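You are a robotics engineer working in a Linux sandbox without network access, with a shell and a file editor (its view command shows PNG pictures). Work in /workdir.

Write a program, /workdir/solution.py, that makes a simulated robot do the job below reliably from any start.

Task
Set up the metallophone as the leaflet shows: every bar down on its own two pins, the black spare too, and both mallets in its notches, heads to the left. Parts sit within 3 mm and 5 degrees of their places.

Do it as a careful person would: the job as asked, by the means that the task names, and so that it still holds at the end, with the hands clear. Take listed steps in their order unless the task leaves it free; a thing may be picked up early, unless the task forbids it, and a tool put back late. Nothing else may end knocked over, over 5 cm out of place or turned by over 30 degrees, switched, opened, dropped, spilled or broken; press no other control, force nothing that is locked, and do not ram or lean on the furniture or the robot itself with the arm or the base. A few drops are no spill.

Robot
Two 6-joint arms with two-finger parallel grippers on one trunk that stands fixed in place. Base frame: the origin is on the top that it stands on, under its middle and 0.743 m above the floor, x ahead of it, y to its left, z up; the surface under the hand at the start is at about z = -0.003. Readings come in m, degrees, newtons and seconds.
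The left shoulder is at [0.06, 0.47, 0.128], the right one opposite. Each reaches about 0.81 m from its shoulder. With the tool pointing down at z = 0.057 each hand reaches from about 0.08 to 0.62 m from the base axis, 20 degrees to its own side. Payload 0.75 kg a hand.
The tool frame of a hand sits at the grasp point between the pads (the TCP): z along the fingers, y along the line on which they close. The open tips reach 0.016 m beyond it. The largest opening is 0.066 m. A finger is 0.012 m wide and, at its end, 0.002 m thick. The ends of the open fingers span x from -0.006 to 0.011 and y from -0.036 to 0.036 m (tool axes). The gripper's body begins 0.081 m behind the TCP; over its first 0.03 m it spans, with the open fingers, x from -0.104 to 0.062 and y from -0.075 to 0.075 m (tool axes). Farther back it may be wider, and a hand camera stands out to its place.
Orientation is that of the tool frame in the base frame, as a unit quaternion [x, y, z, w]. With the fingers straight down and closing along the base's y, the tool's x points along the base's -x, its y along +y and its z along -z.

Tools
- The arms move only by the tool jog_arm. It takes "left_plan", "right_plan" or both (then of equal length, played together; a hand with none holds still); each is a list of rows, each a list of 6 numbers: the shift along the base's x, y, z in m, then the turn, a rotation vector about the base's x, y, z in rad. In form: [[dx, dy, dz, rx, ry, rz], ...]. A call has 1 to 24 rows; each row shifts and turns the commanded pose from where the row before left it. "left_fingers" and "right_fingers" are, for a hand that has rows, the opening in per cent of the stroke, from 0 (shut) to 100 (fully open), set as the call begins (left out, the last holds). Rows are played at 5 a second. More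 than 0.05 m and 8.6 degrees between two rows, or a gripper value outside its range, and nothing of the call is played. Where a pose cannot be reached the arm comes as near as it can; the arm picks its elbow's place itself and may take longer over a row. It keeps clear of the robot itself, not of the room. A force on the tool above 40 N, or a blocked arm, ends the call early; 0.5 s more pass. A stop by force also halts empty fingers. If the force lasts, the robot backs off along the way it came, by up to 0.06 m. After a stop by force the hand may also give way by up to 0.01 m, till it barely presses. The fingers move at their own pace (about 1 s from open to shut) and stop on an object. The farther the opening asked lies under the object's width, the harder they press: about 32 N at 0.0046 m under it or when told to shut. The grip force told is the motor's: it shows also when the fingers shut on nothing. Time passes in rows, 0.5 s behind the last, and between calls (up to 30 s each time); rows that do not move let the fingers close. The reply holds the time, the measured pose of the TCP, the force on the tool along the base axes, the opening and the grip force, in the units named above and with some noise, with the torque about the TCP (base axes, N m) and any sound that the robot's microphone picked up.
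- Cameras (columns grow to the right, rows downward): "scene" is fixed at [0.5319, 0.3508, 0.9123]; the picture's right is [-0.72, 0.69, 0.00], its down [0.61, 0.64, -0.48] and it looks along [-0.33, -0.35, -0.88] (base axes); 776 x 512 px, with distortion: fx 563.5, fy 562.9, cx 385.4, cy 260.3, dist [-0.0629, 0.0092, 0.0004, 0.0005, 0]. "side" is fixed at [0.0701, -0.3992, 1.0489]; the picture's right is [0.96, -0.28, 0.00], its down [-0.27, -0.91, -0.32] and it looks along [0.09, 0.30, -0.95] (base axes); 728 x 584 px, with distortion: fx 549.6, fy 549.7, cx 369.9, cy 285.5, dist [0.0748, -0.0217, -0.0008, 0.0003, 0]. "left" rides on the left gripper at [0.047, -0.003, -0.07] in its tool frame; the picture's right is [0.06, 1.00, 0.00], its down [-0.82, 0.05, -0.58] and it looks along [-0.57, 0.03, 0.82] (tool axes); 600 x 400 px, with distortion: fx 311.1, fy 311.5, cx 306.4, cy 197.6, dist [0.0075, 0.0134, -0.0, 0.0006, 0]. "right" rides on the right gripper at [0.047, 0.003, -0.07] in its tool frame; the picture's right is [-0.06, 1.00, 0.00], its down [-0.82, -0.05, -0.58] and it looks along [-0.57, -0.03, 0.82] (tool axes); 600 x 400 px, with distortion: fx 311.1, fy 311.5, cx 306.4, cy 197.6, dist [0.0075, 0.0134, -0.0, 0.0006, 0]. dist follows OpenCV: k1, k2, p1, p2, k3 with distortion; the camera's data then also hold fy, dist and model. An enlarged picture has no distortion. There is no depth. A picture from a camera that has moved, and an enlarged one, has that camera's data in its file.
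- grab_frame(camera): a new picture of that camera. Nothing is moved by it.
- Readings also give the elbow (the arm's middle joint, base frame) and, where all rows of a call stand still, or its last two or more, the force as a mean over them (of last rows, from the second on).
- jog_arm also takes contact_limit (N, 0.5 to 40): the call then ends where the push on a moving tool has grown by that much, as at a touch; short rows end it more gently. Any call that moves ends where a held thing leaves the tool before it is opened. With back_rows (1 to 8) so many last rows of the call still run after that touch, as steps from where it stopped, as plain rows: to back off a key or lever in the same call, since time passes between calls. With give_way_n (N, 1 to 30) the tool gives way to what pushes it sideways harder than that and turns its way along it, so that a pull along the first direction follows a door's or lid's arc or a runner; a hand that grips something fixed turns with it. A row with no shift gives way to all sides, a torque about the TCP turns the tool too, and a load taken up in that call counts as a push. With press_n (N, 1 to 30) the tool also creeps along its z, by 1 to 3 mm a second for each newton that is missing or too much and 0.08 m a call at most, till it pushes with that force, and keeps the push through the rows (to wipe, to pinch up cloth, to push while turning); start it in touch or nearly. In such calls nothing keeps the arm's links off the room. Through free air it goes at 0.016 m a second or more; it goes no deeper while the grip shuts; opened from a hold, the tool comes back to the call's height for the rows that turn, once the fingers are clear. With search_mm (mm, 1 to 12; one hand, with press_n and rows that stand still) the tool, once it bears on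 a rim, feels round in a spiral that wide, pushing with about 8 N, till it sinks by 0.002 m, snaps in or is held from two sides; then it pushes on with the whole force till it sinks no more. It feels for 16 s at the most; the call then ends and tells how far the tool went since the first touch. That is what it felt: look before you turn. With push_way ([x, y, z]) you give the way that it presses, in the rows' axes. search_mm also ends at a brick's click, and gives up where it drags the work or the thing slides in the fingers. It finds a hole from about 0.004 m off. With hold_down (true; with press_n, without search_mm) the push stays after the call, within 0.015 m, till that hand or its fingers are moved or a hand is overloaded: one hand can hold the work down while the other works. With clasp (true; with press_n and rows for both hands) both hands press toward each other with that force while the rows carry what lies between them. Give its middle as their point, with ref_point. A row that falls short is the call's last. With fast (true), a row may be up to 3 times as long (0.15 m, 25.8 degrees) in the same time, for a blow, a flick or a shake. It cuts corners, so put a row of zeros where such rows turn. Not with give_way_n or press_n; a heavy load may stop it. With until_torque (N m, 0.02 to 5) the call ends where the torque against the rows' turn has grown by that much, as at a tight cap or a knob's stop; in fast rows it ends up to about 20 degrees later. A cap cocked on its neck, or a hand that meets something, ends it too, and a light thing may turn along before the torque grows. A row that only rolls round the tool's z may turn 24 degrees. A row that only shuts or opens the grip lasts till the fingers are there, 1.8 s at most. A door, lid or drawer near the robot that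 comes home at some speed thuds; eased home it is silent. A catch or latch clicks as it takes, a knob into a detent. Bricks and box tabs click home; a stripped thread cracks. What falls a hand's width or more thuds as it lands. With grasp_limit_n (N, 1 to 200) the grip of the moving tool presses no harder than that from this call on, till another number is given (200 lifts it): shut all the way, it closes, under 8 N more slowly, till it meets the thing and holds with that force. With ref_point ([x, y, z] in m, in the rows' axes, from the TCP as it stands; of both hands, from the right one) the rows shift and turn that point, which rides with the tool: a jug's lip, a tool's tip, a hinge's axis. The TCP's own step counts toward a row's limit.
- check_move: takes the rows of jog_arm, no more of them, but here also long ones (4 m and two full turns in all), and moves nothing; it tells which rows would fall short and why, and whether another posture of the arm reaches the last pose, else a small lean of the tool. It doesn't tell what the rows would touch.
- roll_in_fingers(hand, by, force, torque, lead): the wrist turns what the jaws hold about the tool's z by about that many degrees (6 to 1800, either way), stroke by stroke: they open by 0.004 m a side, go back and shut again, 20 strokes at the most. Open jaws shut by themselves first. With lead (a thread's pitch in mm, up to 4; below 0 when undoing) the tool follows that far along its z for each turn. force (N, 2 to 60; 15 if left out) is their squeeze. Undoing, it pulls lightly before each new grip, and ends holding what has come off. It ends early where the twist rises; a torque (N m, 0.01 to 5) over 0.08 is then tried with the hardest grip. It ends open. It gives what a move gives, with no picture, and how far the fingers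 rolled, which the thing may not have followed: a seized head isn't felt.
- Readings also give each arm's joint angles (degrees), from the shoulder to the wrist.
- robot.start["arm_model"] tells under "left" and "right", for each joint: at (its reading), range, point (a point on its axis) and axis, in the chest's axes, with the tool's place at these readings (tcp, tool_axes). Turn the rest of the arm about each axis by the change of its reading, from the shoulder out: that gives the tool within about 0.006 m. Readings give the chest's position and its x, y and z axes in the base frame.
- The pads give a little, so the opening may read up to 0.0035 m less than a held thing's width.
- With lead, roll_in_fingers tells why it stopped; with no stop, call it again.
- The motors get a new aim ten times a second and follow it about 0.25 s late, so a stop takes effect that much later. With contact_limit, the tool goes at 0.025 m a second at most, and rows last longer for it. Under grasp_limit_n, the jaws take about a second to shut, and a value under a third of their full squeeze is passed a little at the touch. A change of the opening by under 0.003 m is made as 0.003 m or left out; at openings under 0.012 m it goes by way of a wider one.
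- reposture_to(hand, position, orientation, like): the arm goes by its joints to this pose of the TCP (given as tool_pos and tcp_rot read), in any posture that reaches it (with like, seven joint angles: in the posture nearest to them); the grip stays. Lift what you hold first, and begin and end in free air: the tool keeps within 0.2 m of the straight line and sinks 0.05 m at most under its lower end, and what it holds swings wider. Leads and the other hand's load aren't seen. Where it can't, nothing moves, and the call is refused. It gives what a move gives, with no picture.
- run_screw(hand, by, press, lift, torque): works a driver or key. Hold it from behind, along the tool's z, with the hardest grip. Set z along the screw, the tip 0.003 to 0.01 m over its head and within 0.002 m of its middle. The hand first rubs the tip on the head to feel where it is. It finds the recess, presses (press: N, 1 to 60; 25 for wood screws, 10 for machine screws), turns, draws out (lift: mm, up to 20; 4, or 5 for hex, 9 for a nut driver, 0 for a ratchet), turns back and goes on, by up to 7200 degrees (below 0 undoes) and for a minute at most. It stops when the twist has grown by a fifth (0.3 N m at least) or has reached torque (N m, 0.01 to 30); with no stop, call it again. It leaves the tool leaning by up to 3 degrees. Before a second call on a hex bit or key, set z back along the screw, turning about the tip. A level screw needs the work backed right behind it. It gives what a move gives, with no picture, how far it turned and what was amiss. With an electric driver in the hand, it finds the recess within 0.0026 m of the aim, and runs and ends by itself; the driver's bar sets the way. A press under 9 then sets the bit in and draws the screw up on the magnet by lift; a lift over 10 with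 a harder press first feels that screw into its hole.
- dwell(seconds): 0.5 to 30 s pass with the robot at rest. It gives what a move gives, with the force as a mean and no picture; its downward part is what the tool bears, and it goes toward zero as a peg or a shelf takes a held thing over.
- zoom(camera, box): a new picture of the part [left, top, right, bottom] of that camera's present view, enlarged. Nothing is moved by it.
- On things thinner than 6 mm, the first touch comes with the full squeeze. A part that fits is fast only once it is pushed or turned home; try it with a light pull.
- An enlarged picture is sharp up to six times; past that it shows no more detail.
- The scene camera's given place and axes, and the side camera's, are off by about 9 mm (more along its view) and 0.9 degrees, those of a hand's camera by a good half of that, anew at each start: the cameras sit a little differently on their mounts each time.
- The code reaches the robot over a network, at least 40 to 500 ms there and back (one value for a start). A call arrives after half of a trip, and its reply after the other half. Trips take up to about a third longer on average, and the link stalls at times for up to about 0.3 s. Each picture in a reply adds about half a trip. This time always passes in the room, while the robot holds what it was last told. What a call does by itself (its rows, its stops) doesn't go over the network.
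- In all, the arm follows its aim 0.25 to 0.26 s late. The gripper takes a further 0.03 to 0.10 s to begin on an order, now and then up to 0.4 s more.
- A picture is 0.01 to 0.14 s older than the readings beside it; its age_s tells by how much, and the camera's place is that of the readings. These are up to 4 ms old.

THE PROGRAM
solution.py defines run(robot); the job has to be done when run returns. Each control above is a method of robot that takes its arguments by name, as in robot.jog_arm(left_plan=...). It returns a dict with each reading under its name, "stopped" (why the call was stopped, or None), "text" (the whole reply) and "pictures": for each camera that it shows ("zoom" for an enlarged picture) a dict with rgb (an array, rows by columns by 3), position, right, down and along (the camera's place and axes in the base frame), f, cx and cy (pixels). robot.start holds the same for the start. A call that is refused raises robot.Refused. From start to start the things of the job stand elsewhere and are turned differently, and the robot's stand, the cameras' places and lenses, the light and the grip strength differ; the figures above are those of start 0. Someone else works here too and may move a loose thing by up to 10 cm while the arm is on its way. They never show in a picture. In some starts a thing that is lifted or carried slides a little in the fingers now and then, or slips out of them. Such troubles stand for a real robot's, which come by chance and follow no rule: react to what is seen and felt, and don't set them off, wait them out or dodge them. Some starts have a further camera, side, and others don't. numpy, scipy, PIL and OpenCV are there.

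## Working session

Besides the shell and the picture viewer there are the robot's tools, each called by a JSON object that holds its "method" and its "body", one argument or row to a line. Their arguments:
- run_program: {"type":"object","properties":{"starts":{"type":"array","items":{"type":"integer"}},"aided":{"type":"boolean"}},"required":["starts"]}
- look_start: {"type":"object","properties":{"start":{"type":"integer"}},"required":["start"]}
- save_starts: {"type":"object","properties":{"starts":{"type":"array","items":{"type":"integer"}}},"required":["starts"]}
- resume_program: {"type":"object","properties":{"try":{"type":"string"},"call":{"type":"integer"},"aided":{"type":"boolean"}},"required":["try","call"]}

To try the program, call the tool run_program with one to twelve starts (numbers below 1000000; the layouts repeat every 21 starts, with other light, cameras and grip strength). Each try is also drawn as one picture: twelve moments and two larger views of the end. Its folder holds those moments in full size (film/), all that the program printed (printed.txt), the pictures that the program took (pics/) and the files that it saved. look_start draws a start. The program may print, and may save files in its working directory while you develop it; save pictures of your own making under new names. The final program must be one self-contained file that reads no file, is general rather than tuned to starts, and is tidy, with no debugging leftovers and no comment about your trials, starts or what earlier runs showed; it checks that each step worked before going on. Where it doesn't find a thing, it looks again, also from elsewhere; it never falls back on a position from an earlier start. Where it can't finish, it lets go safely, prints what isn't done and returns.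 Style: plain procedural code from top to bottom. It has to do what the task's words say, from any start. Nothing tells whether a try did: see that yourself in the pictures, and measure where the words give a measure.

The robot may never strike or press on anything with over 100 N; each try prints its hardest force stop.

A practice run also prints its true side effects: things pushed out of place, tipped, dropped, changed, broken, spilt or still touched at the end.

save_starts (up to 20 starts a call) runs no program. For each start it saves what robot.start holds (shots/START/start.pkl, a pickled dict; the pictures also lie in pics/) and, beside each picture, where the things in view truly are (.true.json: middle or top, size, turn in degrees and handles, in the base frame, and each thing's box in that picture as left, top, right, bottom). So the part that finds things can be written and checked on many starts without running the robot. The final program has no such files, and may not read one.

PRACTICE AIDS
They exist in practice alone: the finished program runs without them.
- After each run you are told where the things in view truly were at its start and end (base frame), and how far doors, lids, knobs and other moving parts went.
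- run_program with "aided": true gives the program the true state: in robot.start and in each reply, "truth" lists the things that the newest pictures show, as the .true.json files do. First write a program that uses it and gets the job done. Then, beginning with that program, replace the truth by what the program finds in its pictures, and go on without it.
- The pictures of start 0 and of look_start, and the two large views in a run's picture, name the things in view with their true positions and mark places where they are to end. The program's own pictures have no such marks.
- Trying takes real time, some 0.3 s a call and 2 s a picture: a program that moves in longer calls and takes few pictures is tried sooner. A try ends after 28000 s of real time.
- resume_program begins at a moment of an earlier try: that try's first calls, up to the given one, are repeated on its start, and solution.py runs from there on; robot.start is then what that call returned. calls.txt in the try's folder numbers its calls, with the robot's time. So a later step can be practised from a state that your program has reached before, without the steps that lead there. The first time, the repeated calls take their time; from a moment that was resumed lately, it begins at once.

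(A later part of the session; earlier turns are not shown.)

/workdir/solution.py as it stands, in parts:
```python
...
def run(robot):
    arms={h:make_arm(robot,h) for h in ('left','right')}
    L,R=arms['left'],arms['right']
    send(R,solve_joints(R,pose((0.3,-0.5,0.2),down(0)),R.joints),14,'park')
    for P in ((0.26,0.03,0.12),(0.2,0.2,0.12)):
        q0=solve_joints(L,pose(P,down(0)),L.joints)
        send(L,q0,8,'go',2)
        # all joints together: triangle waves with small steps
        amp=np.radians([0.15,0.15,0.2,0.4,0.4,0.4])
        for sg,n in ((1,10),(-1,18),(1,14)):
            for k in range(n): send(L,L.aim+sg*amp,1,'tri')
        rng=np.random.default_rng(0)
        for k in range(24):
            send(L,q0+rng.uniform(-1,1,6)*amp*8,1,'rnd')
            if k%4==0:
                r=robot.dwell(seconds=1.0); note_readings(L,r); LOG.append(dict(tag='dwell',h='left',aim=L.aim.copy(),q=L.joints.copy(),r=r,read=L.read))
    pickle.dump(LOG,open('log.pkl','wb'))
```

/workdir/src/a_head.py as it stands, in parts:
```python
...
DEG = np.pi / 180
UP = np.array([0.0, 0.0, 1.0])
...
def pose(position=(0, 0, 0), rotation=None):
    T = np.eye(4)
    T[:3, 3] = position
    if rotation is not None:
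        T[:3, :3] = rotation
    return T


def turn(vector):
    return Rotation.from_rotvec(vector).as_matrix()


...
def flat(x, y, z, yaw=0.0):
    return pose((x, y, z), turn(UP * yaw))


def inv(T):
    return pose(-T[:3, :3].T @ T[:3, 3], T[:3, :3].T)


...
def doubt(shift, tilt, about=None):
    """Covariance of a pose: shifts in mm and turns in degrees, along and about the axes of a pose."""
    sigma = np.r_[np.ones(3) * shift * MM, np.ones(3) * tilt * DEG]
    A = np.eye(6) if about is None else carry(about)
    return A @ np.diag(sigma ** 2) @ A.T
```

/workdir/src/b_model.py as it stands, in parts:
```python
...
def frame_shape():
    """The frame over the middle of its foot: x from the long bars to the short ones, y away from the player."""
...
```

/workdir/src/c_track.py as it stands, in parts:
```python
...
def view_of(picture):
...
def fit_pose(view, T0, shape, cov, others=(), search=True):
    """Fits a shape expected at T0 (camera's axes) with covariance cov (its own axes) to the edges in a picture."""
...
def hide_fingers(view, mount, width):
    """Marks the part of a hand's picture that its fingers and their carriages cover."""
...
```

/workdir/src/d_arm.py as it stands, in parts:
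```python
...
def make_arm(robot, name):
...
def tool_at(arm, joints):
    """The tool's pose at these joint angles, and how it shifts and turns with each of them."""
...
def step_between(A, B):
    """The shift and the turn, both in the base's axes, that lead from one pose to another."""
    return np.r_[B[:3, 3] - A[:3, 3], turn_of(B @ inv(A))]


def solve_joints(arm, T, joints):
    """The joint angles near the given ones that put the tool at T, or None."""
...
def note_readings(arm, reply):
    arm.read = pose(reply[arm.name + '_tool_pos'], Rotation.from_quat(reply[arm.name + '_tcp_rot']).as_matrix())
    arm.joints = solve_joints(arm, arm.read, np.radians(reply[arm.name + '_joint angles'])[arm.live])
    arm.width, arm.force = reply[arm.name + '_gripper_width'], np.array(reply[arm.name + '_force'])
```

```bash
cd /workdir; python3 -c "import matplotlib; print(matplotlib.__version__)"; cat > t6.py <<'EOF'
from dev import *
L=[x for x in pickle.load(open(sys.argv[1]+'/log.pkl','rb')) if x['h']=='left']
print(L[3]['r']['text'])
for x in L[:75]:
    print(x['tag'],np.round(np.degrees(x['aim']-L[0]['aim']),2),np.round(np.degrees(x['aim']-x['q']),2),x['r']['left_force'])
EOF
python3 t6.py runs/008_start12
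```

```text
time: 9.5
left_tool_pos: [0.2519, 0.0361, 0.1132]
left_tcp_rot: [-0.009, 1.0, 0.015, -0.01]
left_force: [0.8, 0.8, 2.1]
left_torque: [0.02, 0.01, -0.08]
left_gripper_width: 0.0659
left_grip_force: 0.0
left_joint angles: [66.0, 26.5, 0.0, 74.5, 0.4, 81.1, 66.9]
left_elbow: [0.136, 0.2991, 0.3701]
right_tool_pos: [0.3014, -0.5005, 0.2062]
right_tcp_rot: [-0.003, 1.0, 0.012, -0.001]
right_force: [6.2, -0.6, 2.1]
right_torque: [-0.03, 0.04, -0.07]
right_gripper_width: 0.0659
right_grip_force: 0.1
right_joint angles: [-8.3, -21.5, 0.0, 115.9, 1.3, 86.0, -8.7]
right_elbow: [0.0059, -0.4621, 0.4291]
left joints allow a turn about the tool's z of: [240.0, -100.0]
chest position: [0.0002, -0.0001, 0.1279]
chest axes: [[1.0, 0.0, 0.0], [0.0, 1.0, 0.0], [0.0, 0.0, 1.0]]
go [0. 0. 0. 0. 0. 0.] [-0.35  0.65 -1.48  0.49  0.03 -0.09] [-3.6, 7.3, -1.2]
tri [0.15 0.15 0.2  0.4  0.4  0.4 ] [-0.25  0.59 -1.28  0.81  0.25 -0.07] [-3.1, 5.6, -0.6]
tri [0.3 0.3 0.4 0.8 0.8 0.8] [-0.1   0.46 -1.16  0.65  0.26 -0.03] [-2.4, 5.3, -0.5]
tri [0.45 0.45 0.6  1.2  1.2  1.2 ] [ 0.02  0.56 -0.93  0.83  0.58 -0.2 ] [0.8, 0.8, 2.1]
tri [0.6 0.6 0.8 1.6 1.6 1.6] [ 0.08  0.44 -0.74  0.56  0.48  0.23] [0.6, 1.5, 1.4]
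tri [0.75 0.75 1.   2.   2.   2.  ] [ 0.17  0.62 -1.06  0.54  0.84 -0.04] [1.4, 2.3, 1.4]
tri [0.9 0.9 1.2 2.4 2.4 2.4] [ 0.    0.45 -0.81  0.64  0.4   0.08] [0.0, 1.0, 0.7]
tri [1.05 1.05 1.4  2.8  2.8  2.8 ] [ 0.12  0.49 -0.65  0.58  0.53 -0.05] [2.1, -0.6, 2.5]
tri [1.2 1.2 1.6 3.2 3.2 3.2] [-0.    0.5  -0.76  0.79  0.58  0.22] [1.1, -0.8, 2.4]
tri [1.35 1.35 1.8  3.6  3.6  3.6 ] [ 0.12  0.63 -0.87  0.54  0.7   0.02] [0.4, 0.2, 2.3]
tri [1.5 1.5 2.  4.  4.  4. ] [ 0.05  0.53 -0.72  0.69  0.36 -0.23] [0.5, 1.4, 1.4]
tri [1.35 1.35 1.8  3.6  3.6  3.6 ] [-0.06  0.49 -1.2   0.42  0.42 -0.59] [-0.2, 0.3, 1.6]
tri [1.2 1.2 1.6 3.2 3.2 3.2] [-0.22  0.22 -1.04  0.41 -0.2  -0.73] [-2.9, 6.6, -0.9]
tri [1.05 1.05 1.4  2.8  2.8  2.8 ] [-0.35  0.12 -1.07  0.12 -0.08 -0.32] [-2.9, 5.4, -1.3]
tri [0.9 0.9 1.2 2.4 2.4 2.4] [-0.49  0.02 -1.31  0.45  0.17 -0.71] [-1.7, 5.1, -1.3]
tri [0.75 0.75 1.   2.   2.   2.  ] [-0.66 -0.11 -1.53  0.51  0.2  -0.75] [-1.9, 1.5, -2.1]
tri [0.6 0.6 0.8 1.6 1.6 1.6] [-0.75 -0.33 -1.16  0.55 -0.17 -0.59] [-1.4, 2.1, -2.3]
tri [0.45 0.45 0.6  1.2  1.2  1.2 ] [-0.6  -0.4  -1.42  0.39  0.37 -0.51] [0.9, -2.0, -0.6]
tri [0.3 0.3 0.4 0.8 0.8 0.8] [-0.69 -0.51 -1.21  0.4   0.06 -0.92] [-1.1, 2.8, -2.0]
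tri [0.15 0.15 0.2  0.4  0.4  0.4 ] [-0.75 -0.77 -1.03  0.37  0.04 -0.6 ] [0.2, -0.8, -1.0]
tri [0. 0. 0. 0. 0. 0.] [-0.84 -0.89 -1.26  0.62  0.17 -0.96] [0.3, -0.7, -2.7]
tri [-0.15 -0.15 -0.2  -0.4  -0.4  -0.4 ] [-0.53 -0.85 -1.67  0.23  0.66 -0.45] [-0.1, -1.7, -3.5]
tri [-0.3 -0.3 -0.4 -0.8 -0.8 -0.8] [-0.65 -0.98 -1.18  0.34  0.41 -0.68] [1.1, -5.8, -1.5]
tri [-0.45 -0.45 -0.6  -1.2  -1.2  -1.2 ] [-0.75 -0.85 -1.31  0.38  0.38 -0.53] [1.6, -4.7, -1.4]
tri [-0.6 -0.6 -0.8 -1.6 -1.6 -1.6] [-0.82 -0.86 -1.65  0.42  0.41 -1.07] [-0.3, -1.0, -2.9]
tri [-0.75 -0.75 -1.   -2.   -2.   -2.  ] [-0.49 -0.99 -1.46  0.23  0.24 -0.33] [0.5, -0.9, -4.0]
tri [-0.9 -0.9 -1.2 -2.4 -2.4 -2.4] [-0.68 -0.77 -1.61  0.33  0.54 -0.87] [0.4, -3.5, -2.4]
tri [-1.05 -1.05 -1.4  -2.8  -2.8  -2.8 ] [-0.68 -0.94 -1.31  0.28  0.23 -0.6 ] [-1.8, 0.1, -4.0]
tri [-1.2 -1.2 -1.6 -3.2 -3.2 -3.2] [-0.75 -0.96 -1.19  0.56  0.35 -0.83] [1.5, -5.2, -1.7]
tri [-1.05 -1.05 -1.4  -2.8  -2.8  -2.8 ] [-0.58 -0.71 -1.09  0.48  0.66 -0.32] [2.3, -4.7, -0.6]
tri [-0.9 -0.9 -1.2 -2.4 -2.4 -2.4] [-0.44 -0.56 -0.86  0.56  0.38  0.04] [0.4, -0.2, -1.5]
tri [-0.75 -0.75 -1.   -2.   -2.   -2.  ] [-0.28 -0.45 -0.62  0.61  0.46 -0.05] [1.8, -3.0, 0.0]
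tri [-0.6 -0.6 -0.8 -1.6 -1.6 -1.6] [-0.1  -0.32 -0.98  0.42  0.78  0.36] [3.1, -6.0, 1.1]
tri [-0.45 -0.45 -0.6  -1.2  -1.2  -1.2 ] [ 0.01 -0.2  -0.75  0.71  0.35  0.3 ] [3.1, -4.2, -0.1]
tri [-0.3 -0.3 -0.4 -0.8 -0.8 -0.8] [ 0.23 -0.   -1.23  0.43  0.94  0.3 ] [2.5, -3.5, 2.0]
tri [-0.15 -0.15 -0.2  -0.4  -0.4  -0.4 ] [ 0.08  0.13 -1.01  0.6   0.46  0.11] [0.9, -0.2, -0.2]
tri [0. 0. 0. 0. 0. 0.] [ 0.12  0.24 -0.95  0.67  0.64  0.22] [1.5, -1.6, 1.9]
tri [0.15 0.15 0.2  0.4  0.4  0.4 ] [ 0.04  0.41 -0.87  0.69  0.58 -0.1 ] [1.8, -1.4, 1.3]
tri [0.3 0.3 0.4 0.8 0.8 0.8] [ 0.14  0.62 -1.26  0.59  0.92  0.11] [2.1, -2.2, 1.6]
tri [0.45 0.45 0.6  1.2  1.2  1.2 ] [ 0.19  0.66 -1.18  0.53  0.86  0.03] [1.5, -1.5, 1.2]
tri [0.6 0.6 0.8 1.6 1.6 1.6] [ 0.1   0.49 -1.18  0.72  0.19 -0.01] [-2.1, 6.9, -1.0]
tri [0.75 0.75 1.   2.   2.   2.  ] [ 0.22  0.62 -0.99  0.49  0.62  0.01] [1.7, -1.9, 2.0]
tri [0.9 0.9 1.2 2.4 2.4 2.4] [-0.04  0.7  -0.96  0.76  0.61 -0.1 ] [0.4, 1.9, 1.5]
rnd [ 0.33 -0.55 -1.47 -3.09  2.    2.64] [-0.61 -0.85 -0.72  0.15 -0.22 -0.25] [-0.4, 1.5, -2.7]
dwell [ 0.33 -0.55 -1.47 -3.09  2.    2.64] [-0.65 -0.86 -0.58  0.41 -0.36 -0.44] [-0.3, 0.8, -4.2]
rnd [ 0.26  0.55  0.14  2.78  2.02 -3.18] [-0.65  0.28 -0.55  0.63  0.22 -1.11] [1.7, -4.0, 1.2]
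rnd [ 0.86 -1.12  0.73 -2.08  2.32  0.27] [-0.07 -0.62 -0.84  0.22  0.27  0.  ] [4.4, -7.9, 0.6]
rnd [-0.48 -0.19 -1.51 -2.4   1.09  0.94] [-0.65  0.38 -1.7   0.33  0.29  0.11] [-2.7, 6.4, -1.1]
rnd [ 0.28 -0.28  1.59  3.08  1.19  0.96] [-0.06  0.19 -0.82  0.85  0.42 -0.36] [2.5, -3.3, 0.9]
dwell [ 0.28 -0.28  1.59  3.08  1.19  0.96] [-0.12  0.17 -0.99  0.68  0.42 -0.38] [3.4, -4.0, 1.2]
rnd [ 0.45 -0.27 -1.17  1.42  0.16 -1.21] [-0.05  0.23 -1.92  0.53  0.41 -1.22] [-2.1, 5.5, -2.1]
rnd [-0.03  0.93  1.39 -0.91  0.46 -1.14] [-0.54  0.8  -1.03  0.3   0.66 -0.73] [0.1, -0.3, 2.1]
rnd [ 0.23 -0.39 -0.35  2.5  -1.75  0.79] [-0.29 -0.5  -0.9   0.7  -0.48  0.03] [-0.1, 1.9, -2.3]
rnd [-1.    0.8   0.92 -1.67  2.41 -2.83] [-0.48  0.72 -0.4   0.05  0.29 -0.75] [0.5, -0.1, 2.8]
dwell [-1.    0.8   0.92 -1.67  2.41 -2.83] [-0.48  0.74 -0.58  0.15  0.25 -0.76] [-0.7, -0.9, 2.2]
rnd [-0.39 -0.84 -0.16  1.9  -1.72 -2.87] [-0.06 -0.66 -1.3   0.81 -0.14 -0.5 ] [-0.2, -0.3, -3.0]
rnd [-0.23 -0.72 -1.31  0.51 -1.29  1.1 ] [ 0.11 -0.4  -1.14  0.28  0.13  0.11] [0.3, 0.6, -1.5]
rnd [-0.72  1.06 -0.43 -2.52  0.83  2.73] [-0.38  0.37 -0.69  0.26  0.34 -0.03] [-1.4, 4.3, 0.2]
rnd [-0.14  1.09 -0.   -0.48  0.77  3.17] [ 0.12  0.13 -0.82  0.54  0.49  0.04] [3.5, -2.5, 1.3]
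dwell [-0.14  1.09 -0.   -0.48  0.77  3.17] [ 0.12  0.19 -0.96  0.49  0.67  0.04] [2.8, -3.6, 1.7]
rnd [ 1.08 -0.1   0.82 -0.02  0.19  1.83] [-0.09 -0.85 -0.89  0.47  0.63 -0.69] [3.4, -7.9, -1.2]
rnd [-0.2   0.56  0.68  2.77 -2.46  1.47] [-0.59 -0.25 -0.94  0.77 -0.13 -0.8 ] [-1.8, 2.4, -0.6]
rnd [ 1.03  1.12 -1.55  2.33  3.08  2.93] [ 0.27  0.32 -1.53  0.24  0.77  0.08] [-3.0, 7.9, -1.3]
rnd [-0.84  1.13  1.25  2.06 -0.13 -1.71] [-0.54  0.31 -0.44  0.44  0.12 -0.64] [0.2, -1.5, 2.0]
dwell [-0.84  1.13  1.25  2.06 -0.13 -1.71] [-0.51  0.26 -0.49  0.44  0.22 -0.61] [-0.6, 0.4, 2.6]
rnd [ 0.72  1.02 -0.75  0.25 -0.37  2.76] [ 0.09  0.13 -1.39  0.24  0.3   0.06] [-2.8, 4.6, -1.7]
rnd [-1.1   0.56  0.37 -3.02  1.4  -3.1 ] [-0.66 -0.28 -0.5   0.07  0.76 -0.91] [1.5, -4.3, 1.7]
rnd [ 0.62  0.03  1.37 -2.78  2.18 -2.77] [-0.15 -0.91 -0.34  0.45  0.25 -0.43] [3.8, -8.4, -0.8]
rnd [-0.37 -0.17  1.49  0.4  -1.54 -1.65] [-0.77 -1.02 -0.52  0.51 -0.28 -0.13] [0.0, -2.4, -2.4]
dwell [-0.37 -0.17  1.49  0.4  -1.54 -1.65] [-0.7  -1.05 -0.48  0.62  0.02 -0.31] [2.0, -3.6, -1.6]
rnd [ 0.93 -0.66 -1.2  -1.35  0.55  0.35] [-0.08 -1.15 -1.09  0.44  0.33 -0.17] [0.5, -0.1, -3.1]
rnd [ 0.74  0.15 -0.68 -0.56  2.04  0.81] [-0.36 -0.25 -0.68  0.68  0.47 -0.15] [2.4, -5.3, 0.8]
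rnd [ 1.1  -0.31  0.17  0.6   2.23 -2.27] [ 0.03 -0.82 -0.65  0.6   0.28 -0.71] [4.2, -7.8, -1.0]
go [ -2.96 -32.89  45.41   0.   -12.52  -2.97] [-0.87 -0.24  0.05  0.61 -0.17 -0.75] [2.0, -6.4, -0.1]
tri [ -2.81 -32.74  45.61   0.4  -12.12  -2.57] [-0.68 -0.    0.06  0.79 -0.02 -0.23] [2.1, -4.1, 0.2]Traceback (most recent call last):
  File "<string>", line 1, in <module>
    import matplotlib; print(matplotlib.__version__)
    ^^^^^^^^^^^^^^^^^
ModuleNotFoundError: No module named 'matplotlib'
```

```bash
cd /workdir; cat > t6.py <<'EOF'
from dev import *
L=[x for x in pickle.load(open(sys.argv[1]+'/log.pkl','rb')) if x['h']=='left']
class R: start=pickle.load(open('shots/12/start.pkl','rb'))
arm=make_arm(R,'left')
for a,b in zip(L,L[1:]):
    if b['tag']=='dwell': print(step_between(a['read'],b['read'])*[1e3,1e3,1e3,57.3,57.3,57.3],np.array(b['r']['left_joint angles'])-a['r']['left_joint angles'],np.array(b['r']['left_elbow'])*1e3-np.array(a['r']['left_elbow'])*1e3)
for x in L[:43]:
    q=np.radians(x['r']['left_joint angles'])[arm.live]
    print(x['tag'],np.round(np.degrees(x['aim']-q),2),np.round(step_between(tool_at(arm,q)[0],x['read'])*[1e3,1e3,1e3,57.3,57.3,57.3],1), np.round(step_between(tool_at(arm,x['aim'])[0],x['read'])[:3]*1e3,1))
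EOF
python3 t6.py runs/008_start12
```

```text
[ 0.5    0.1    0.6    0.115 -0.231  0.111] [ 0.   0.   0.  -0.1 -0.2  0.1  0.2] [0. 0. 0.]
[-1.3    0.3   -1.     0.112  0.231  0.   ] [0.  0.  0.  0.2 0.1 0.  0. ] [0. 0. 0.]
[-0.1    1.    -0.7    0.229 -0.004 -0.   ] [ 0.   0.   0.   0.2 -0.1  0.   0. ] [0. 0. 0.]
[-0.2   -0.1   -0.2   -0.115 -0.003 -0.   ] [ 0.   0.   0.   0.   0.  -0.1  0. ] [0. 0. 0.]
[ 0.2  0.  -0.7  0.   0.   0. ] [ 0.   0.   0.   0.1  0.  -0.2 -0.1] [0. 0. 0.]
[ 1.4   -0.7   -0.1   -0.232 -0.228  0.227] [-0.1  0.   0.   0.  -0.1 -0.3  0.1] [0. 0. 0.]
[ 1.     0.2    0.4    0.005 -0.346 -0.007] [ 0.   0.   0.   0.  -0.2 -0.1  0.1] [0. 0. 0.]
[-1.     0.2   -0.5    0.113  0.23   0.113] [0.  0.1 0.  0.  0.2 0.1 0. ] [0. 0. 0.]
[ 0.6    0.8   -0.3    0.227 -0.112 -0.233] [ 0.   0.   0.   0.  -0.2  0.2 -0.2] [0. 0. 0.]
[-0.6    0.4   -1.    -0.003  0.113  0.116] [ 0.1  0.   0.   0.1  0.  -0.1  0.1] [0. 0. 0.]
[-0.1    0.5   -0.8    0.113  0.115 -0.116] [ 0.   0.   0.   0.1  0.  -0.1 -0.1] [0. 0. 0.]
[ 0.1   -0.5   -0.1   -0.227  0.118  0.115] [-0.1  0.   0.   0.1  0.3 -0.2  0. ] [0. 0. 0.]
go [-0.33  0.64 -1.46  0.44  0.04  0.02] [ 0.   0.1  0.1  0.  -0.   0.1] [-3.7  5.2 -2.1]
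tri [-0.18  0.59 -1.26  0.74  0.34  0.02] [-0.4  0.3 -0.1  0.1 -0.   0. ] [-1.2  4.6 -1.6]
tri [-0.03  0.44 -1.06  0.64  0.24  0.02] [-0.6  0.2 -0.3  0.1  0.  -0. ] [-0.4  4.4 -2.1]
tri [ 0.02  0.49 -0.86  0.84  0.54 -0.18] [-0.1  0.1  0.3 -0.  -0.   0. ] [ 2.   3.  -0.1]
tri [ 0.07  0.44 -0.66  0.54  0.44  0.22] [ 0.1  0.3 -0.4  0.  -0.   0. ] [ 1.8  2.5 -0.2]
tri [ 0.12  0.49 -0.96  0.64  0.74 -0.08] [ 0.1  0.1  0.6 -0.2  0.   0. ] [ 2.3  2.9 -0.4]
tri [ 0.07  0.44 -0.76  0.64  0.34  0.12] [-0.5 -0.2 -0.1 -0.  -0.  -0. ] [ 1.2  2.9 -0.4]
tri [ 0.12  0.59 -0.76  0.54  0.74  0.02] [ 0.   0.3 -0.2  0.2  0.   0.1] [2.3 2.  0.6]
tri [ 0.07  0.44 -0.66  0.74  0.44  0.22] [-0.4 -0.2 -0.1 -0.1 -0.1 -0.1] [2.  2.3 0.1]
tri [ 0.12  0.59 -0.76  0.44  0.64  0.22] [ 0.2  0.4 -0.2  0.1 -0.1  0.2] [2.1 2.3 0.6]
tri [ 0.07  0.54 -0.76  0.64  0.44 -0.18] [-0.   0.1  0.1  0.1 -0.   0. ] [1.8 2.8 0.6]
tri [-0.08  0.39 -0.96  0.44  0.24 -0.58] [-0.   0.5 -0.3 -0.  -0.   0.1] [-0.6  4.  -1.9]
tri [-0.23  0.24 -1.06  0.44 -0.06 -0.68] [-0.1  0.4  0.   0.1  0.1  0.1] [-2.4  4.9 -3.1]
tri [-0.38  0.09 -1.06  0.14  0.04 -0.28] [0.  0.5 0.3 0.1 0.1 0.1] [-4.3  3.8 -4.1]
tri [-0.53 -0.06 -1.26  0.44  0.04 -0.68] [ 0.5 -0.1  0.4 -0.1 -0.1  0.1] [-4.4  4.1 -6.2]
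tri [-0.68 -0.21 -1.36  0.44  0.14 -0.68] [ 0.2  0.7  0.1  0.  -0.1  0.1] [-5.9  4.5 -8.4]
tri [-0.73 -0.36 -1.16  0.54 -0.16 -0.58] [-0.1  0.   0.3 -0.  -0.   0. ] [-6.3  3.9 -8.4]
tri [-0.58 -0.51 -1.36  0.34  0.34 -0.58] [-0.   0.1  0.6 -0.1 -0.1 -0.1] [ -5.4   3.4 -10.4]
tri [-0.63 -0.66 -1.06  0.34  0.04 -0.88] [-0.5  0.4  0.5  0.  -0.1 -0. ] [ -6.2   3.2 -10.3]
tri [-0.78 -0.81 -1.06  0.34  0.14 -0.58] [ 0.3  0.4  0.5  0.  -0.   0.1] [ -6.4   2.3 -11.6]
tri [-0.83 -0.96 -1.26  0.54  0.24 -0.88] [ 0.1  0.3  0.6  0.  -0.1  0.1] [ -6.6   2.8 -13.9]
tri [-0.48 -1.01 -1.46  0.24  0.54 -0.38] [-0.6  0.2  0.3 -0.1 -0.   0. ] [ -5.5   3.3 -15.7]
tri [-0.63 -1.06 -1.16  0.34  0.34 -0.68] [-0.1 -0.2  0.6 -0.1 -0.1 -0. ] [ -5.6   1.7 -14.4]
tri [-0.68 -0.91 -1.36  0.34  0.54 -0.58] [-0.5  0.2  0.7  0.1 -0.  -0.1] [ -6.4   2.  -14.1]
tri [-0.83 -0.96 -1.56  0.44  0.44 -0.98] [-0.2  0.5  0.4  0.   0.   0.1] [ -7.5   2.9 -15.9]
tri [-0.48 -1.01 -1.46  0.34  0.24 -0.38] [-0.4 -0.2  0.2 -0.1  0.1 -0. ] [ -5.4   3.5 -16.2]
tri [-0.63 -0.86 -1.56  0.34  0.64 -0.88] [-0.6  0.3  0.5  0.1  0.  -0. ] [ -6.4   2.4 -15.2]
tri [-0.68 -1.01 -1.26  0.34  0.24 -0.58] [-0.2  0.2  0.4 -0.   0.   0. ] [ -6.4   2.1 -15.1]
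tri [-0.73 -0.96 -1.16  0.54  0.44 -0.88] [-0.3  0.3 -0.1  0.1  0.  -0.1] [ -5.7   1.2 -14.7]
tri [-0.48 -0.81 -0.96  0.44  0.64 -0.18] [-0.8  0.1  0.2  0.  -0.   0. ] [ -4.    0.5 -11.8]
tri [-0.33 -0.66 -0.76  0.44  0.34  0.22] [-0.6  0.1  0.3  0.  -0.1  0.1] [-2.7  1.2 -9.4]
tri [-0.28 -0.51 -0.56  0.54  0.44  0.02] [ 0.2  0.3  0.2  0.  -0.1  0.1] [-0.7  0.8 -7. ]
tri [-0.13 -0.36 -0.96  0.44  0.74  0.42] [ 0.2  0.1  0.2 -0.1 -0.   0.1] [-0.1  1.6 -7.8]
tri [ 0.02 -0.21 -0.76  0.64  0.44  0.32] [ 0.1  0.3  0.1  0.1 -0.   0. ] [ 1.5  2.9 -5.6]
tri [ 0.17 -0.06 -1.16  0.44  0.84  0.22] [ 0.5  0.2  0.1 -0.1 -0.  -0. ] [ 2.2  3.3 -6.4]
tri [ 0.12  0.09 -0.96  0.54  0.44  0.12] [-0.1  0.1  0.1  0.  -0.1 -0. ] [ 1.4  3.7 -4.1]
tri [ 0.17  0.24 -0.96  0.74  0.74  0.22] [-0.7  0.   0.   0.1  0.1 -0. ] [ 2.2  3.1 -2.9]
tri [ 0.02  0.39 -0.76  0.74  0.54 -0.18] [-0.1  0.3 -0.4  0.   0.1 -0. ] [ 1.8  2.7 -1. ]
tri [ 0.17  0.54 -1.06  0.64  0.74  0.12] [-0.5  0.1 -0.3 -0.1  0.   0. ] [ 2.   3.4 -1.3]
tri [ 0.22  0.69 -1.16  0.44  0.84  0.02] [ 0.1  0.1 -0.4  0.1 -0.1 -0. ] [ 2.3  3.3 -0.6]
tri [ 0.17  0.44 -1.06  0.64  0.14  0.12] [-0.4  0.2 -0.2  0.1 -0.1  0.1] [ 1.2  5.5 -1.9]
tri [ 0.22  0.59 -0.96  0.54  0.64  0.02] [-0.2  0.2  0.1  0.   0.1  0. ] [2.3 3.4 0. ]
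tri [-0.03  0.54 -0.86  0.84  0.54 -0.08] [-0.4  0.   0.8 -0.1  0.   0. ] [1.3 2.8 0.8]
```

```bash
cd /workdir; cat > exp1.py <<'EOF'
import pickle
LOG=[]
def down(yaw): return turn(UP*yaw)@np.diag([-1.,1,-1])
def send(arm,aim,n,tag,hold=0,**kw):
    Ts=[tool_at(arm,arm.aim+(aim-arm.aim)*k/n)[0] for k in range(n+1)]
    rows=[step_between(a,b).tolist() for a,b in zip(Ts,Ts[1:])]+[[0.]*6]*hold
    r=arm.robot.jog_arm(**{arm.name+'_plan':rows},**kw)
    note_readings(arm,r); arm.aim=aim
    LOG.append(dict(tag=tag,h=arm.name,aim=aim.copy(),q=arm.joints.copy(),r=r,read=arm.read))
    return r
def run(robot):
    arms={h:make_arm(robot,h) for h in ('left','right')}
    L,R=arms['left'],arms['right']
    send(R,solve_joints(R,pose((0.3,-0.5,0.2),down(0)),R.joints),14,'park')
    q0=solve_joints(L,pose((0.26,0.03,0.11),down(0)),L.joints)
    send(L,q0,8,'go',2)
    def log(tag,r):
        note_readings(L,r); LOG.append(dict(tag=tag,h='left',aim=L.aim.copy(),q=L.joints.copy(),r=r,read=L.read))
    for k in range(12): log('dwell',robot.dwell(seconds=0.5))
    for k in range(6): log('dwell5',robot.dwell(seconds=5))
    for k in range(8): send(L,L.aim,1,'zero')
    for k in range(10):
        r=robot.grab_frame(camera='left'); LOG.append(dict(tag='pic',h='left',pic=r['pictures']['left'],keys=list(r)))
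    for k in range(8):
        send(L,L.aim,1,'zero')
        r=robot.grab_frame(camera='left'); LOG.append(dict(tag='pic',h='left',pic=r['pictures']['left'],keys=list(r)))
    pickle.dump(LOG,open('log.pkl','wb'))
EOF
cat src/a_head.py src/d_arm.py exp1.py > solution.py
```

```text
(no output)
```

{"method": "run_program", "body": {
  "starts": [12],
  "aided": true
}}

```text
start 12: the program ran to its end; ended at 83 s after 54 calls; force stops 0; side effects: none; picture: runs/009_start12/film.png
truly, at the start (base frame, m): metallophone frame middle [0.21, -0.036, 0.028], turned -80.0 degrees; long red bar middle [0.181, 0.29, 0.017], turned 19.0 degrees; long orange bar middle [0.308, -0.353, 0.017], turned -5.0 degrees; long yellow bar middle [0.308, 0.334, 0.017], turned 19.0 degrees; long green bar middle [0.487, -0.369, 0.017], turned -5.0 degrees; long teal bar middle [0.096, 0.261, 0.017], turned 19.0 degrees; long blue bar middle [0.398, -0.361, 0.017], turned -5.0 degrees; long purple bar middle [0.351, 0.349, 0.017], turned 19.0 degrees; short red bar middle [0.443, -0.365, 0.017], turned -5.0 degrees; short orange bar middle [0.223, 0.305, 0.017], turned 19.0 degrees; short yellow bar middle [0.263, -0.349, 0.017], turned -5.0 degrees; short green bar middle [0.532, -0.373, 0.017], turned -5.0 degrees; short teal bar middle [0.138, 0.275, 0.017], turned 19.0 degrees; short blue bar middle [0.353, -0.357, 0.017], turned -5.0 degrees; spare black bar middle [0.266, 0.32, 0.017], turned 19.0 degrees; ball mallet middle [0.369, -0.028, 0.02], turned -80.0 degrees
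truly, at the end (base frame, m): metallophone frame middle [0.21, -0.036, 0.028], turned -80.0 degrees; long red bar middle [0.181, 0.29, 0.017], turned 19.0 degrees; long orange bar middle [0.308, -0.353, 0.017], turned -5.0 degrees; long yellow bar middle [0.308, 0.334, 0.017], turned 19.0 degrees; long green bar middle [0.487, -0.369, 0.017], turned -5.0 degrees; long teal bar middle [0.096, 0.261, 0.017], turned 19.0 degrees; long blue bar middle [0.398, -0.361, 0.017], turned -5.0 degrees; long purple bar middle [0.351, 0.349, 0.017], turned 19.0 degrees; short red bar middle [0.443, -0.365, 0.017], turned -5.0 degrees; short orange bar middle [0.223, 0.305, 0.017], turned 19.0 degrees; short yellow bar middle [0.263, -0.349, 0.017], turned -5.0 degrees; short green bar middle [0.532, -0.373, 0.017], turned -5.0 degrees; short teal bar middle [0.138, 0.275, 0.017], turned 19.0 degrees; short blue bar middle [0.353, -0.357, 0.017], turned -5.0 degrees; spare black bar middle [0.266, 0.32, 0.017], turned 19.0 degrees; ball mallet middle [0.369, -0.028, 0.02], turned -80.0 degrees
```

```bash
cd /workdir; cat > t6.py <<'EOF'
from dev import *
G['hole']=2.7
L=[x for x in pickle.load(open(sys.argv[1]+'/log.pkl','rb')) if x['h']=='left']
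K=np.array([1e3,1e3,1e3,57.3,57.3,57.3])
F=flat(0.21,-0.036,-0.001,-80*DEG); Tp=None
for x in L:
    if x['tag']!='pic': print(x['tag'],x['r']['time'],step_between(L[0]['read'],x['read'])*K,x['r']['left_joint angles'],x['r']['right_joint angles'][4:]); read=x['read']
    else:
        v=view_of(x['pic'])
        if Tp is None: M=inv(read)@v.T; v0=v.T; print(x['keys'])
        hide_fingers(v,M,0.066)
        T0=inv(v.T)@F
        f=fit_pose(v,T0,frame_shape(),doubt(5,2.5,inv(T0)@pose((0,-0.01,0.09))))
        tool=F@inv(f.T)@inv(M)
        if Tp is None: Tp=tool
        print('   pic read',step_between(v0@inv(M),v.T@inv(M))*K,'true',step_between(Tp,tool)*K,round(f.support,2),x['pic']['age_s'])
EOF
python3 t6.py runs/009_start12
```

```text
go 6.4 [0. 0. 0. 0. 0. 0.] [65.7, 26.2, 0.0, 76.0, -0.3, 78.5, 65.7] [1.3, 86.0, -8.5]
dwell 7.7 [ 0.1 -0.2  0.2  0.   0.   0. ] [65.7, 26.2, 0.0, 76.0, -0.3, 78.5, 65.7] [1.3, 86.0, -8.5]
dwell 9.1 [ 0.1 -0.2  0.2  0.   0.   0. ] [65.7, 26.2, 0.0, 76.0, -0.3, 78.5, 65.7] [1.3, 86.0, -8.5]
dwell 10.4 [ 0.1 -0.2  0.2  0.   0.   0. ] [65.7, 26.2, 0.0, 76.0, -0.3, 78.5, 65.7] [1.3, 86.0, -8.5]
dwell 11.8 [ 0.1 -0.2  0.2  0.   0.   0. ] [65.7, 26.2, 0.0, 76.0, -0.3, 78.5, 65.7] [1.3, 86.0, -8.5]
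dwell 13.2 [ 0.1 -0.2  0.2  0.   0.   0. ] [65.7, 26.2, 0.0, 76.0, -0.3, 78.5, 65.7] [1.3, 86.0, -8.5]
dwell 14.5 [ 0.1 -0.2  0.2  0.   0.   0. ] [65.7, 26.2, 0.0, 76.0, -0.3, 78.5, 65.7] [1.3, 86.0, -8.5]
dwell 15.8 [ 0.1 -0.2  0.2  0.   0.   0. ] [65.7, 26.2, 0.0, 76.0, -0.3, 78.5, 65.7] [1.3, 86.0, -8.5]
dwell 17.2 [ 0.1 -0.2  0.2  0.   0.   0. ] [65.7, 26.2, 0.0, 76.0, -0.3, 78.5, 65.7] [1.3, 86.0, -8.5]
dwell 18.5 [ 0.1 -0.2  0.2  0.   0.   0. ] [65.7, 26.2, 0.0, 76.0, -0.3, 78.5, 65.7] [1.3, 86.0, -8.5]
dwell 19.8 [ 0.1 -0.2  0.2  0.   0.   0. ] [65.7, 26.2, 0.0, 76.0, -0.3, 78.5, 65.7] [1.3, 86.0, -8.5]
dwell 21.2 [ 0.1 -0.2  0.2  0.   0.   0. ] [65.7, 26.2, 0.0, 76.0, -0.3, 78.5, 65.7] [1.3, 86.0, -8.5]
dwell 22.5 [ 0.1 -0.2  0.2  0.   0.   0. ] [65.7, 26.2, 0.0, 76.0, -0.3, 78.5, 65.7] [1.3, 86.0, -8.5]
dwell5 28.4 [ 0.1 -0.2  0.2  0.   0.   0. ] [65.7, 26.2, 0.0, 76.0, -0.3, 78.5, 65.7] [1.3, 85.9, -8.5]
dwell5 34.2 [ 0.1 -0.2  0.3  0.   0.   0. ] [65.7, 26.2, 0.0, 76.0, -0.3, 78.5, 65.7] [1.3, 85.9, -8.5]
dwell5 40.0 [ 0.1 -0.2  0.3  0.   0.   0. ] [65.7, 26.2, 0.0, 76.0, -0.3, 78.5, 65.7] [1.3, 85.9, -8.5]
dwell5 45.9 [ 0.1 -0.2  0.3  0.   0.   0. ] [65.7, 26.2, 0.0, 76.0, -0.3, 78.5, 65.7] [1.3, 85.9, -8.5]
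dwell5 51.7 [ 0.1 -0.2  0.3  0.   0.   0. ] [65.7, 26.2, 0.0, 76.0, -0.3, 78.5, 65.7] [1.3, 85.9, -8.5]
dwell5 57.5 [ 0.1 -0.3  0.3  0.   0.   0. ] [65.7, 26.2, 0.0, 75.9, -0.3, 78.5, 65.7] [1.3, 85.9, -8.5]
zero 58.5 [ 0.1 -0.3  0.3  0.   0.   0. ] [65.7, 26.2, 0.0, 75.9, -0.3, 78.5, 65.7] [1.3, 85.9, -8.5]
zero 59.6 [ 0.1 -0.3  0.3  0.   0.   0. ] [65.7, 26.2, 0.0, 75.9, -0.3, 78.5, 65.7] [1.3, 85.9, -8.5]
zero 60.6 [ 0.1 -0.3  0.3  0.   0.   0. ] [65.7, 26.2, 0.0, 75.9, -0.3, 78.5, 65.7] [1.3, 85.9, -8.5]
zero 61.6 [ 0.1 -0.3  0.3  0.   0.   0. ] [65.7, 26.2, 0.0, 75.9, -0.3, 78.5, 65.7] [1.3, 85.9, -8.5]
zero 62.7 [ 0.1 -0.3  0.3  0.   0.   0. ] [65.7, 26.2, 0.0, 75.9, -0.3, 78.5, 65.7] [1.3, 85.9, -8.5]
zero 63.8 [ 0.1 -0.3  0.3  0.   0.   0. ] [65.7, 26.2, 0.0, 75.9, -0.3, 78.5, 65.7] [1.3, 85.9, -8.5]
zero 64.8 [ 0.1 -0.3  0.3  0.   0.   0. ] [65.7, 26.2, 0.0, 75.9, -0.3, 78.5, 65.7] [1.3, 85.9, -8.5]
zero 65.8 [ 0.1 -0.3  0.3  0.   0.   0. ] [65.7, 26.2, 0.0, 75.9, -0.3, 78.5, 65.7] [1.3, 85.9, -8.5]
['stopped', 'text', 'taken', 'truth', 'pictures']
   pic read [0. 0. 0. 0. 0. 0.] true [0. 0. 0. 0. 0. 0.] 0.84 0.132
   pic read [0. 0. 0. 0. 0. 0.] true [ 0.048 -0.032  0.014  0.     0.029  0.019] 0.83 0.121
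   pic read [0. 0. 0. 0. 0. 0.] true [-0.152 -0.432 -0.795  0.369 -0.132 -0.023] 0.9 0.12
   pic read [0. 0. 0. 0. 0. 0.] true [ 0.072  0.057  0.038 -0.041  0.057 -0.001] 0.8 0.133
   pic read [0. 0. 0. 0. 0. 0.] true [ 0.086 -0.03   0.042 -0.003  0.068  0.021] 0.82 0.125
   pic read [0. 0. 0. 0. 0. 0.] true [-0.826 -0.075 -0.317  0.049 -0.709  0.003] 0.79 0.141
   pic read [0. 0. 0. 0. 0. 0.] true [ 0.011  0.004 -0.003 -0.02   0.01   0.012] 0.81 0.13
   pic read [0. 0. 0. 0. 0. 0.] true [ 0.08   0.001  0.066 -0.011  0.071  0.011] 0.8 0.13
   pic read [0. 0. 0. 0. 0. 0.] true [ 0.028  0.043  0.001 -0.032  0.014 -0.   ] 0.83 0.109
   pic read [0. 0. 0. 0. 0. 0.] true [-0.004 -0.008 -0.016 -0.021 -0.012  0.009] 0.83 0.111
zero 71.7 [ 0.1 -0.3  0.3  0.   0.   0. ] [65.7, 26.2, 0.0, 75.9, -0.3, 78.5, 65.7] [1.3, 85.9, -8.5]
   pic read [0. 0. 0. 0. 0. 0.] true [-0.034 -0.042  0.013  0.009 -0.03   0.022] 0.82 0.122
zero 73.2 [ 0.1 -0.3  0.3  0.   0.   0. ] [65.7, 26.2, 0.0, 75.9, -0.3, 78.5, 65.7] [1.3, 85.9, -8.5]
   pic read [0. 0. 0. 0. 0. 0.] true [ 0.049 -0.008  0.032 -0.036  0.036  0.022] 0.83 0.13
zero 74.8 [ 0.1 -0.3  0.3  0.   0.   0. ] [65.7, 26.2, 0.0, 75.9, -0.3, 78.5, 65.7] [1.3, 85.9, -8.5]
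   pic read [0. 0. 0. 0. 0. 0.] true [-0.171 -0.409 -0.839  0.335 -0.143 -0.022] 0.9 0.124
zero 76.3 [ 0.1 -0.3  0.3  0.   0.   0. ] [65.7, 26.2, 0.0, 75.9, -0.3, 78.5, 65.7] [1.3, 85.9, -8.5]
   pic read [0. 0. 0. 0. 0. 0.] true [ 0.07   0.067  0.051 -0.054  0.052 -0.006] 0.83 0.124
zero 77.9 [ 0.1 -0.3  0.3  0.   0.   0. ] [65.7, 26.2, 0.0, 75.9, -0.3, 78.5, 65.7] [1.3, 85.9, -8.5]
   pic read [0. 0. 0. 0. 0. 0.] true [ 0.014  0.011  0.061 -0.041  0.018  0.008] 0.82 0.119
zero 79.4 [ 0.1 -0.3  0.3  0.   0.   0. ] [65.7, 26.2, 0.0, 75.9, -0.3, 78.5, 65.7] [1.3, 85.9, -8.5]
   pic read [0. 0. 0. 0. 0. 0.] true [ 0.01   0.024 -0.004 -0.036  0.004  0.005] 0.83 0.133
zero 81.0 [ 0.1 -0.3  0.3  0.   0.   0. ] [65.7, 26.2, 0.0, 75.9, -0.3, 78.5, 65.7] [1.3, 85.9, -8.5]
   pic read [0. 0. 0. 0. 0. 0.] true [ 0.061 -0.004  0.084 -0.025  0.046  0.013] 0.83 0.137
zero 82.5 [ 0.1 -0.3  0.3  0.   0.   0. ] [65.7, 26.2, 0.0, 75.9, -0.3, 78.5, 65.7] [1.3, 85.9, -8.5]
   pic read [-0.    -0.    -0.    -0.002  0.     0.002] true [ 0.019 -0.032 -0.004 -0.021 -0.004  0.016] 0.83 0.128
```

```bash
cd /workdir; python3 - <<'EOF'
s=open('exp1.py').read()
s=s[:s.index("    q0=solve_joints(L,pose((0.26")]+'''    for P in ((0.26,0.03,0.12),(0.2,0.2,0.12)):
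        q0=solve_joints(L,pose(P,down(0)),L.joints)
        send(L,q0,8,'go',6)
        amp=np.radians([0.15,0.25,0.2,0.2,0.2,0.3])
        for sg,n in ((1,9),(-1,10),(1,9)):
            for k in range(n): send(L,L.aim+sg*amp,3,'tri',5)
        rng=np.random.default_rng(0)
        for k in range(12):
            send(L,q0+rng.uniform(-1,1,6)*amp*8,5,'rnd',5)
            if k%3==0:
                r=robot.dwell(seconds=1.0); note_readings(L,r); LOG.append(dict(tag='dwell',h='left',aim=L.aim.copy(),q=L.joints.copy(),r=r,read=L.read))
    pickle.dump(LOG,open('log.pkl','wb'))
'''
open('exp1.py','w').write(s)
EOF
cat src/a_head.py src/d_arm.py exp1.py > solution.py
cat > t6.py <<'EOF'
from dev import *
L=[x for x in pickle.load(open(sys.argv[1]+'/log.pkl','rb')) if x['h']=='left']
for a,x in zip(L,L[1:]):
    print(x['tag'],np.round(np.degrees(x['aim']-a['aim']),2),np.round(np.degrees(x['aim']-x['q']),2),np.round((x['read']-a['read'])[:3,3]*1e3,1))
EOF
```

```text
(no output)
```

{"method": "run_program", "body": {
  "starts": [12],
  "aided": true
}}

```text
start 12: the program ran to its end; ended at 231 s after 91 calls; force stops 0; side effects: none; picture: runs/010_start12/film.png
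truly, at the start (base frame, m): metallophone frame middle [0.21, -0.036, 0.028], turned -80.0 degrees; long red bar middle [0.181, 0.29, 0.017], turned 19.0 degrees; long orange bar middle [0.308, -0.353, 0.017], turned -5.0 degrees; long yellow bar middle [0.308, 0.334, 0.017], turned 19.0 degrees; long green bar middle [0.487, -0.369, 0.017], turned -5.0 degrees; long teal bar middle [0.096, 0.261, 0.017], turned 19.0 degrees; long blue bar middle [0.398, -0.361, 0.017], turned -5.0 degrees; long purple bar middle [0.351, 0.349, 0.017], turned 19.0 degrees; short red bar middle [0.443, -0.365, 0.017], turned -5.0 degrees; short orange bar middle [0.223, 0.305, 0.017], turned 19.0 degrees; short yellow bar middle [0.263, -0.349, 0.017], turned -5.0 degrees; short green bar middle [0.532, -0.373, 0.017], turned -5.0 degrees; short teal bar middle [0.138, 0.275, 0.017], turned 19.0 degrees; short blue bar middle [0.353, -0.357, 0.017], turned -5.0 degrees; spare black bar middle [0.266, 0.32, 0.017], turned 19.0 degrees; ball mallet middle [0.369, -0.028, 0.02], turned -80.0 degrees
truly, at the end (base frame, m): metallophone frame middle [0.21, -0.036, 0.028], turned -80.0 degrees; long red bar middle [0.181, 0.29, 0.017], turned 19.0 degrees; long orange bar middle [0.308, -0.353, 0.017], turned -5.0 degrees; long yellow bar middle [0.308, 0.334, 0.017], turned 19.0 degrees; long green bar middle [0.487, -0.369, 0.017], turned -5.0 degrees; long teal bar middle [0.096, 0.261, 0.017], turned 19.0 degrees; long blue bar middle [0.398, -0.361, 0.017], turned -5.0 degrees; long purple bar middle [0.351, 0.349, 0.017], turned 19.0 degrees; short red bar middle [0.443, -0.365, 0.017], turned -5.0 degrees; short orange bar middle [0.223, 0.305, 0.017], turned 19.0 degrees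; short yellow bar middle [0.263, -0.349, 0.017], turned -5.0 degrees; short green bar middle [0.532, -0.373, 0.017], turned -5.0 degrees; short teal bar middle [0.138, 0.275, 0.017], turned 19.0 degrees; short blue bar middle [0.353, -0.357, 0.017], turned -5.0 degrees; spare black bar middle [0.266, 0.32, 0.017], turned 19.0 degrees; ball mallet middle [0.369, -0.028, 0.02], turned -80.0 degrees
```

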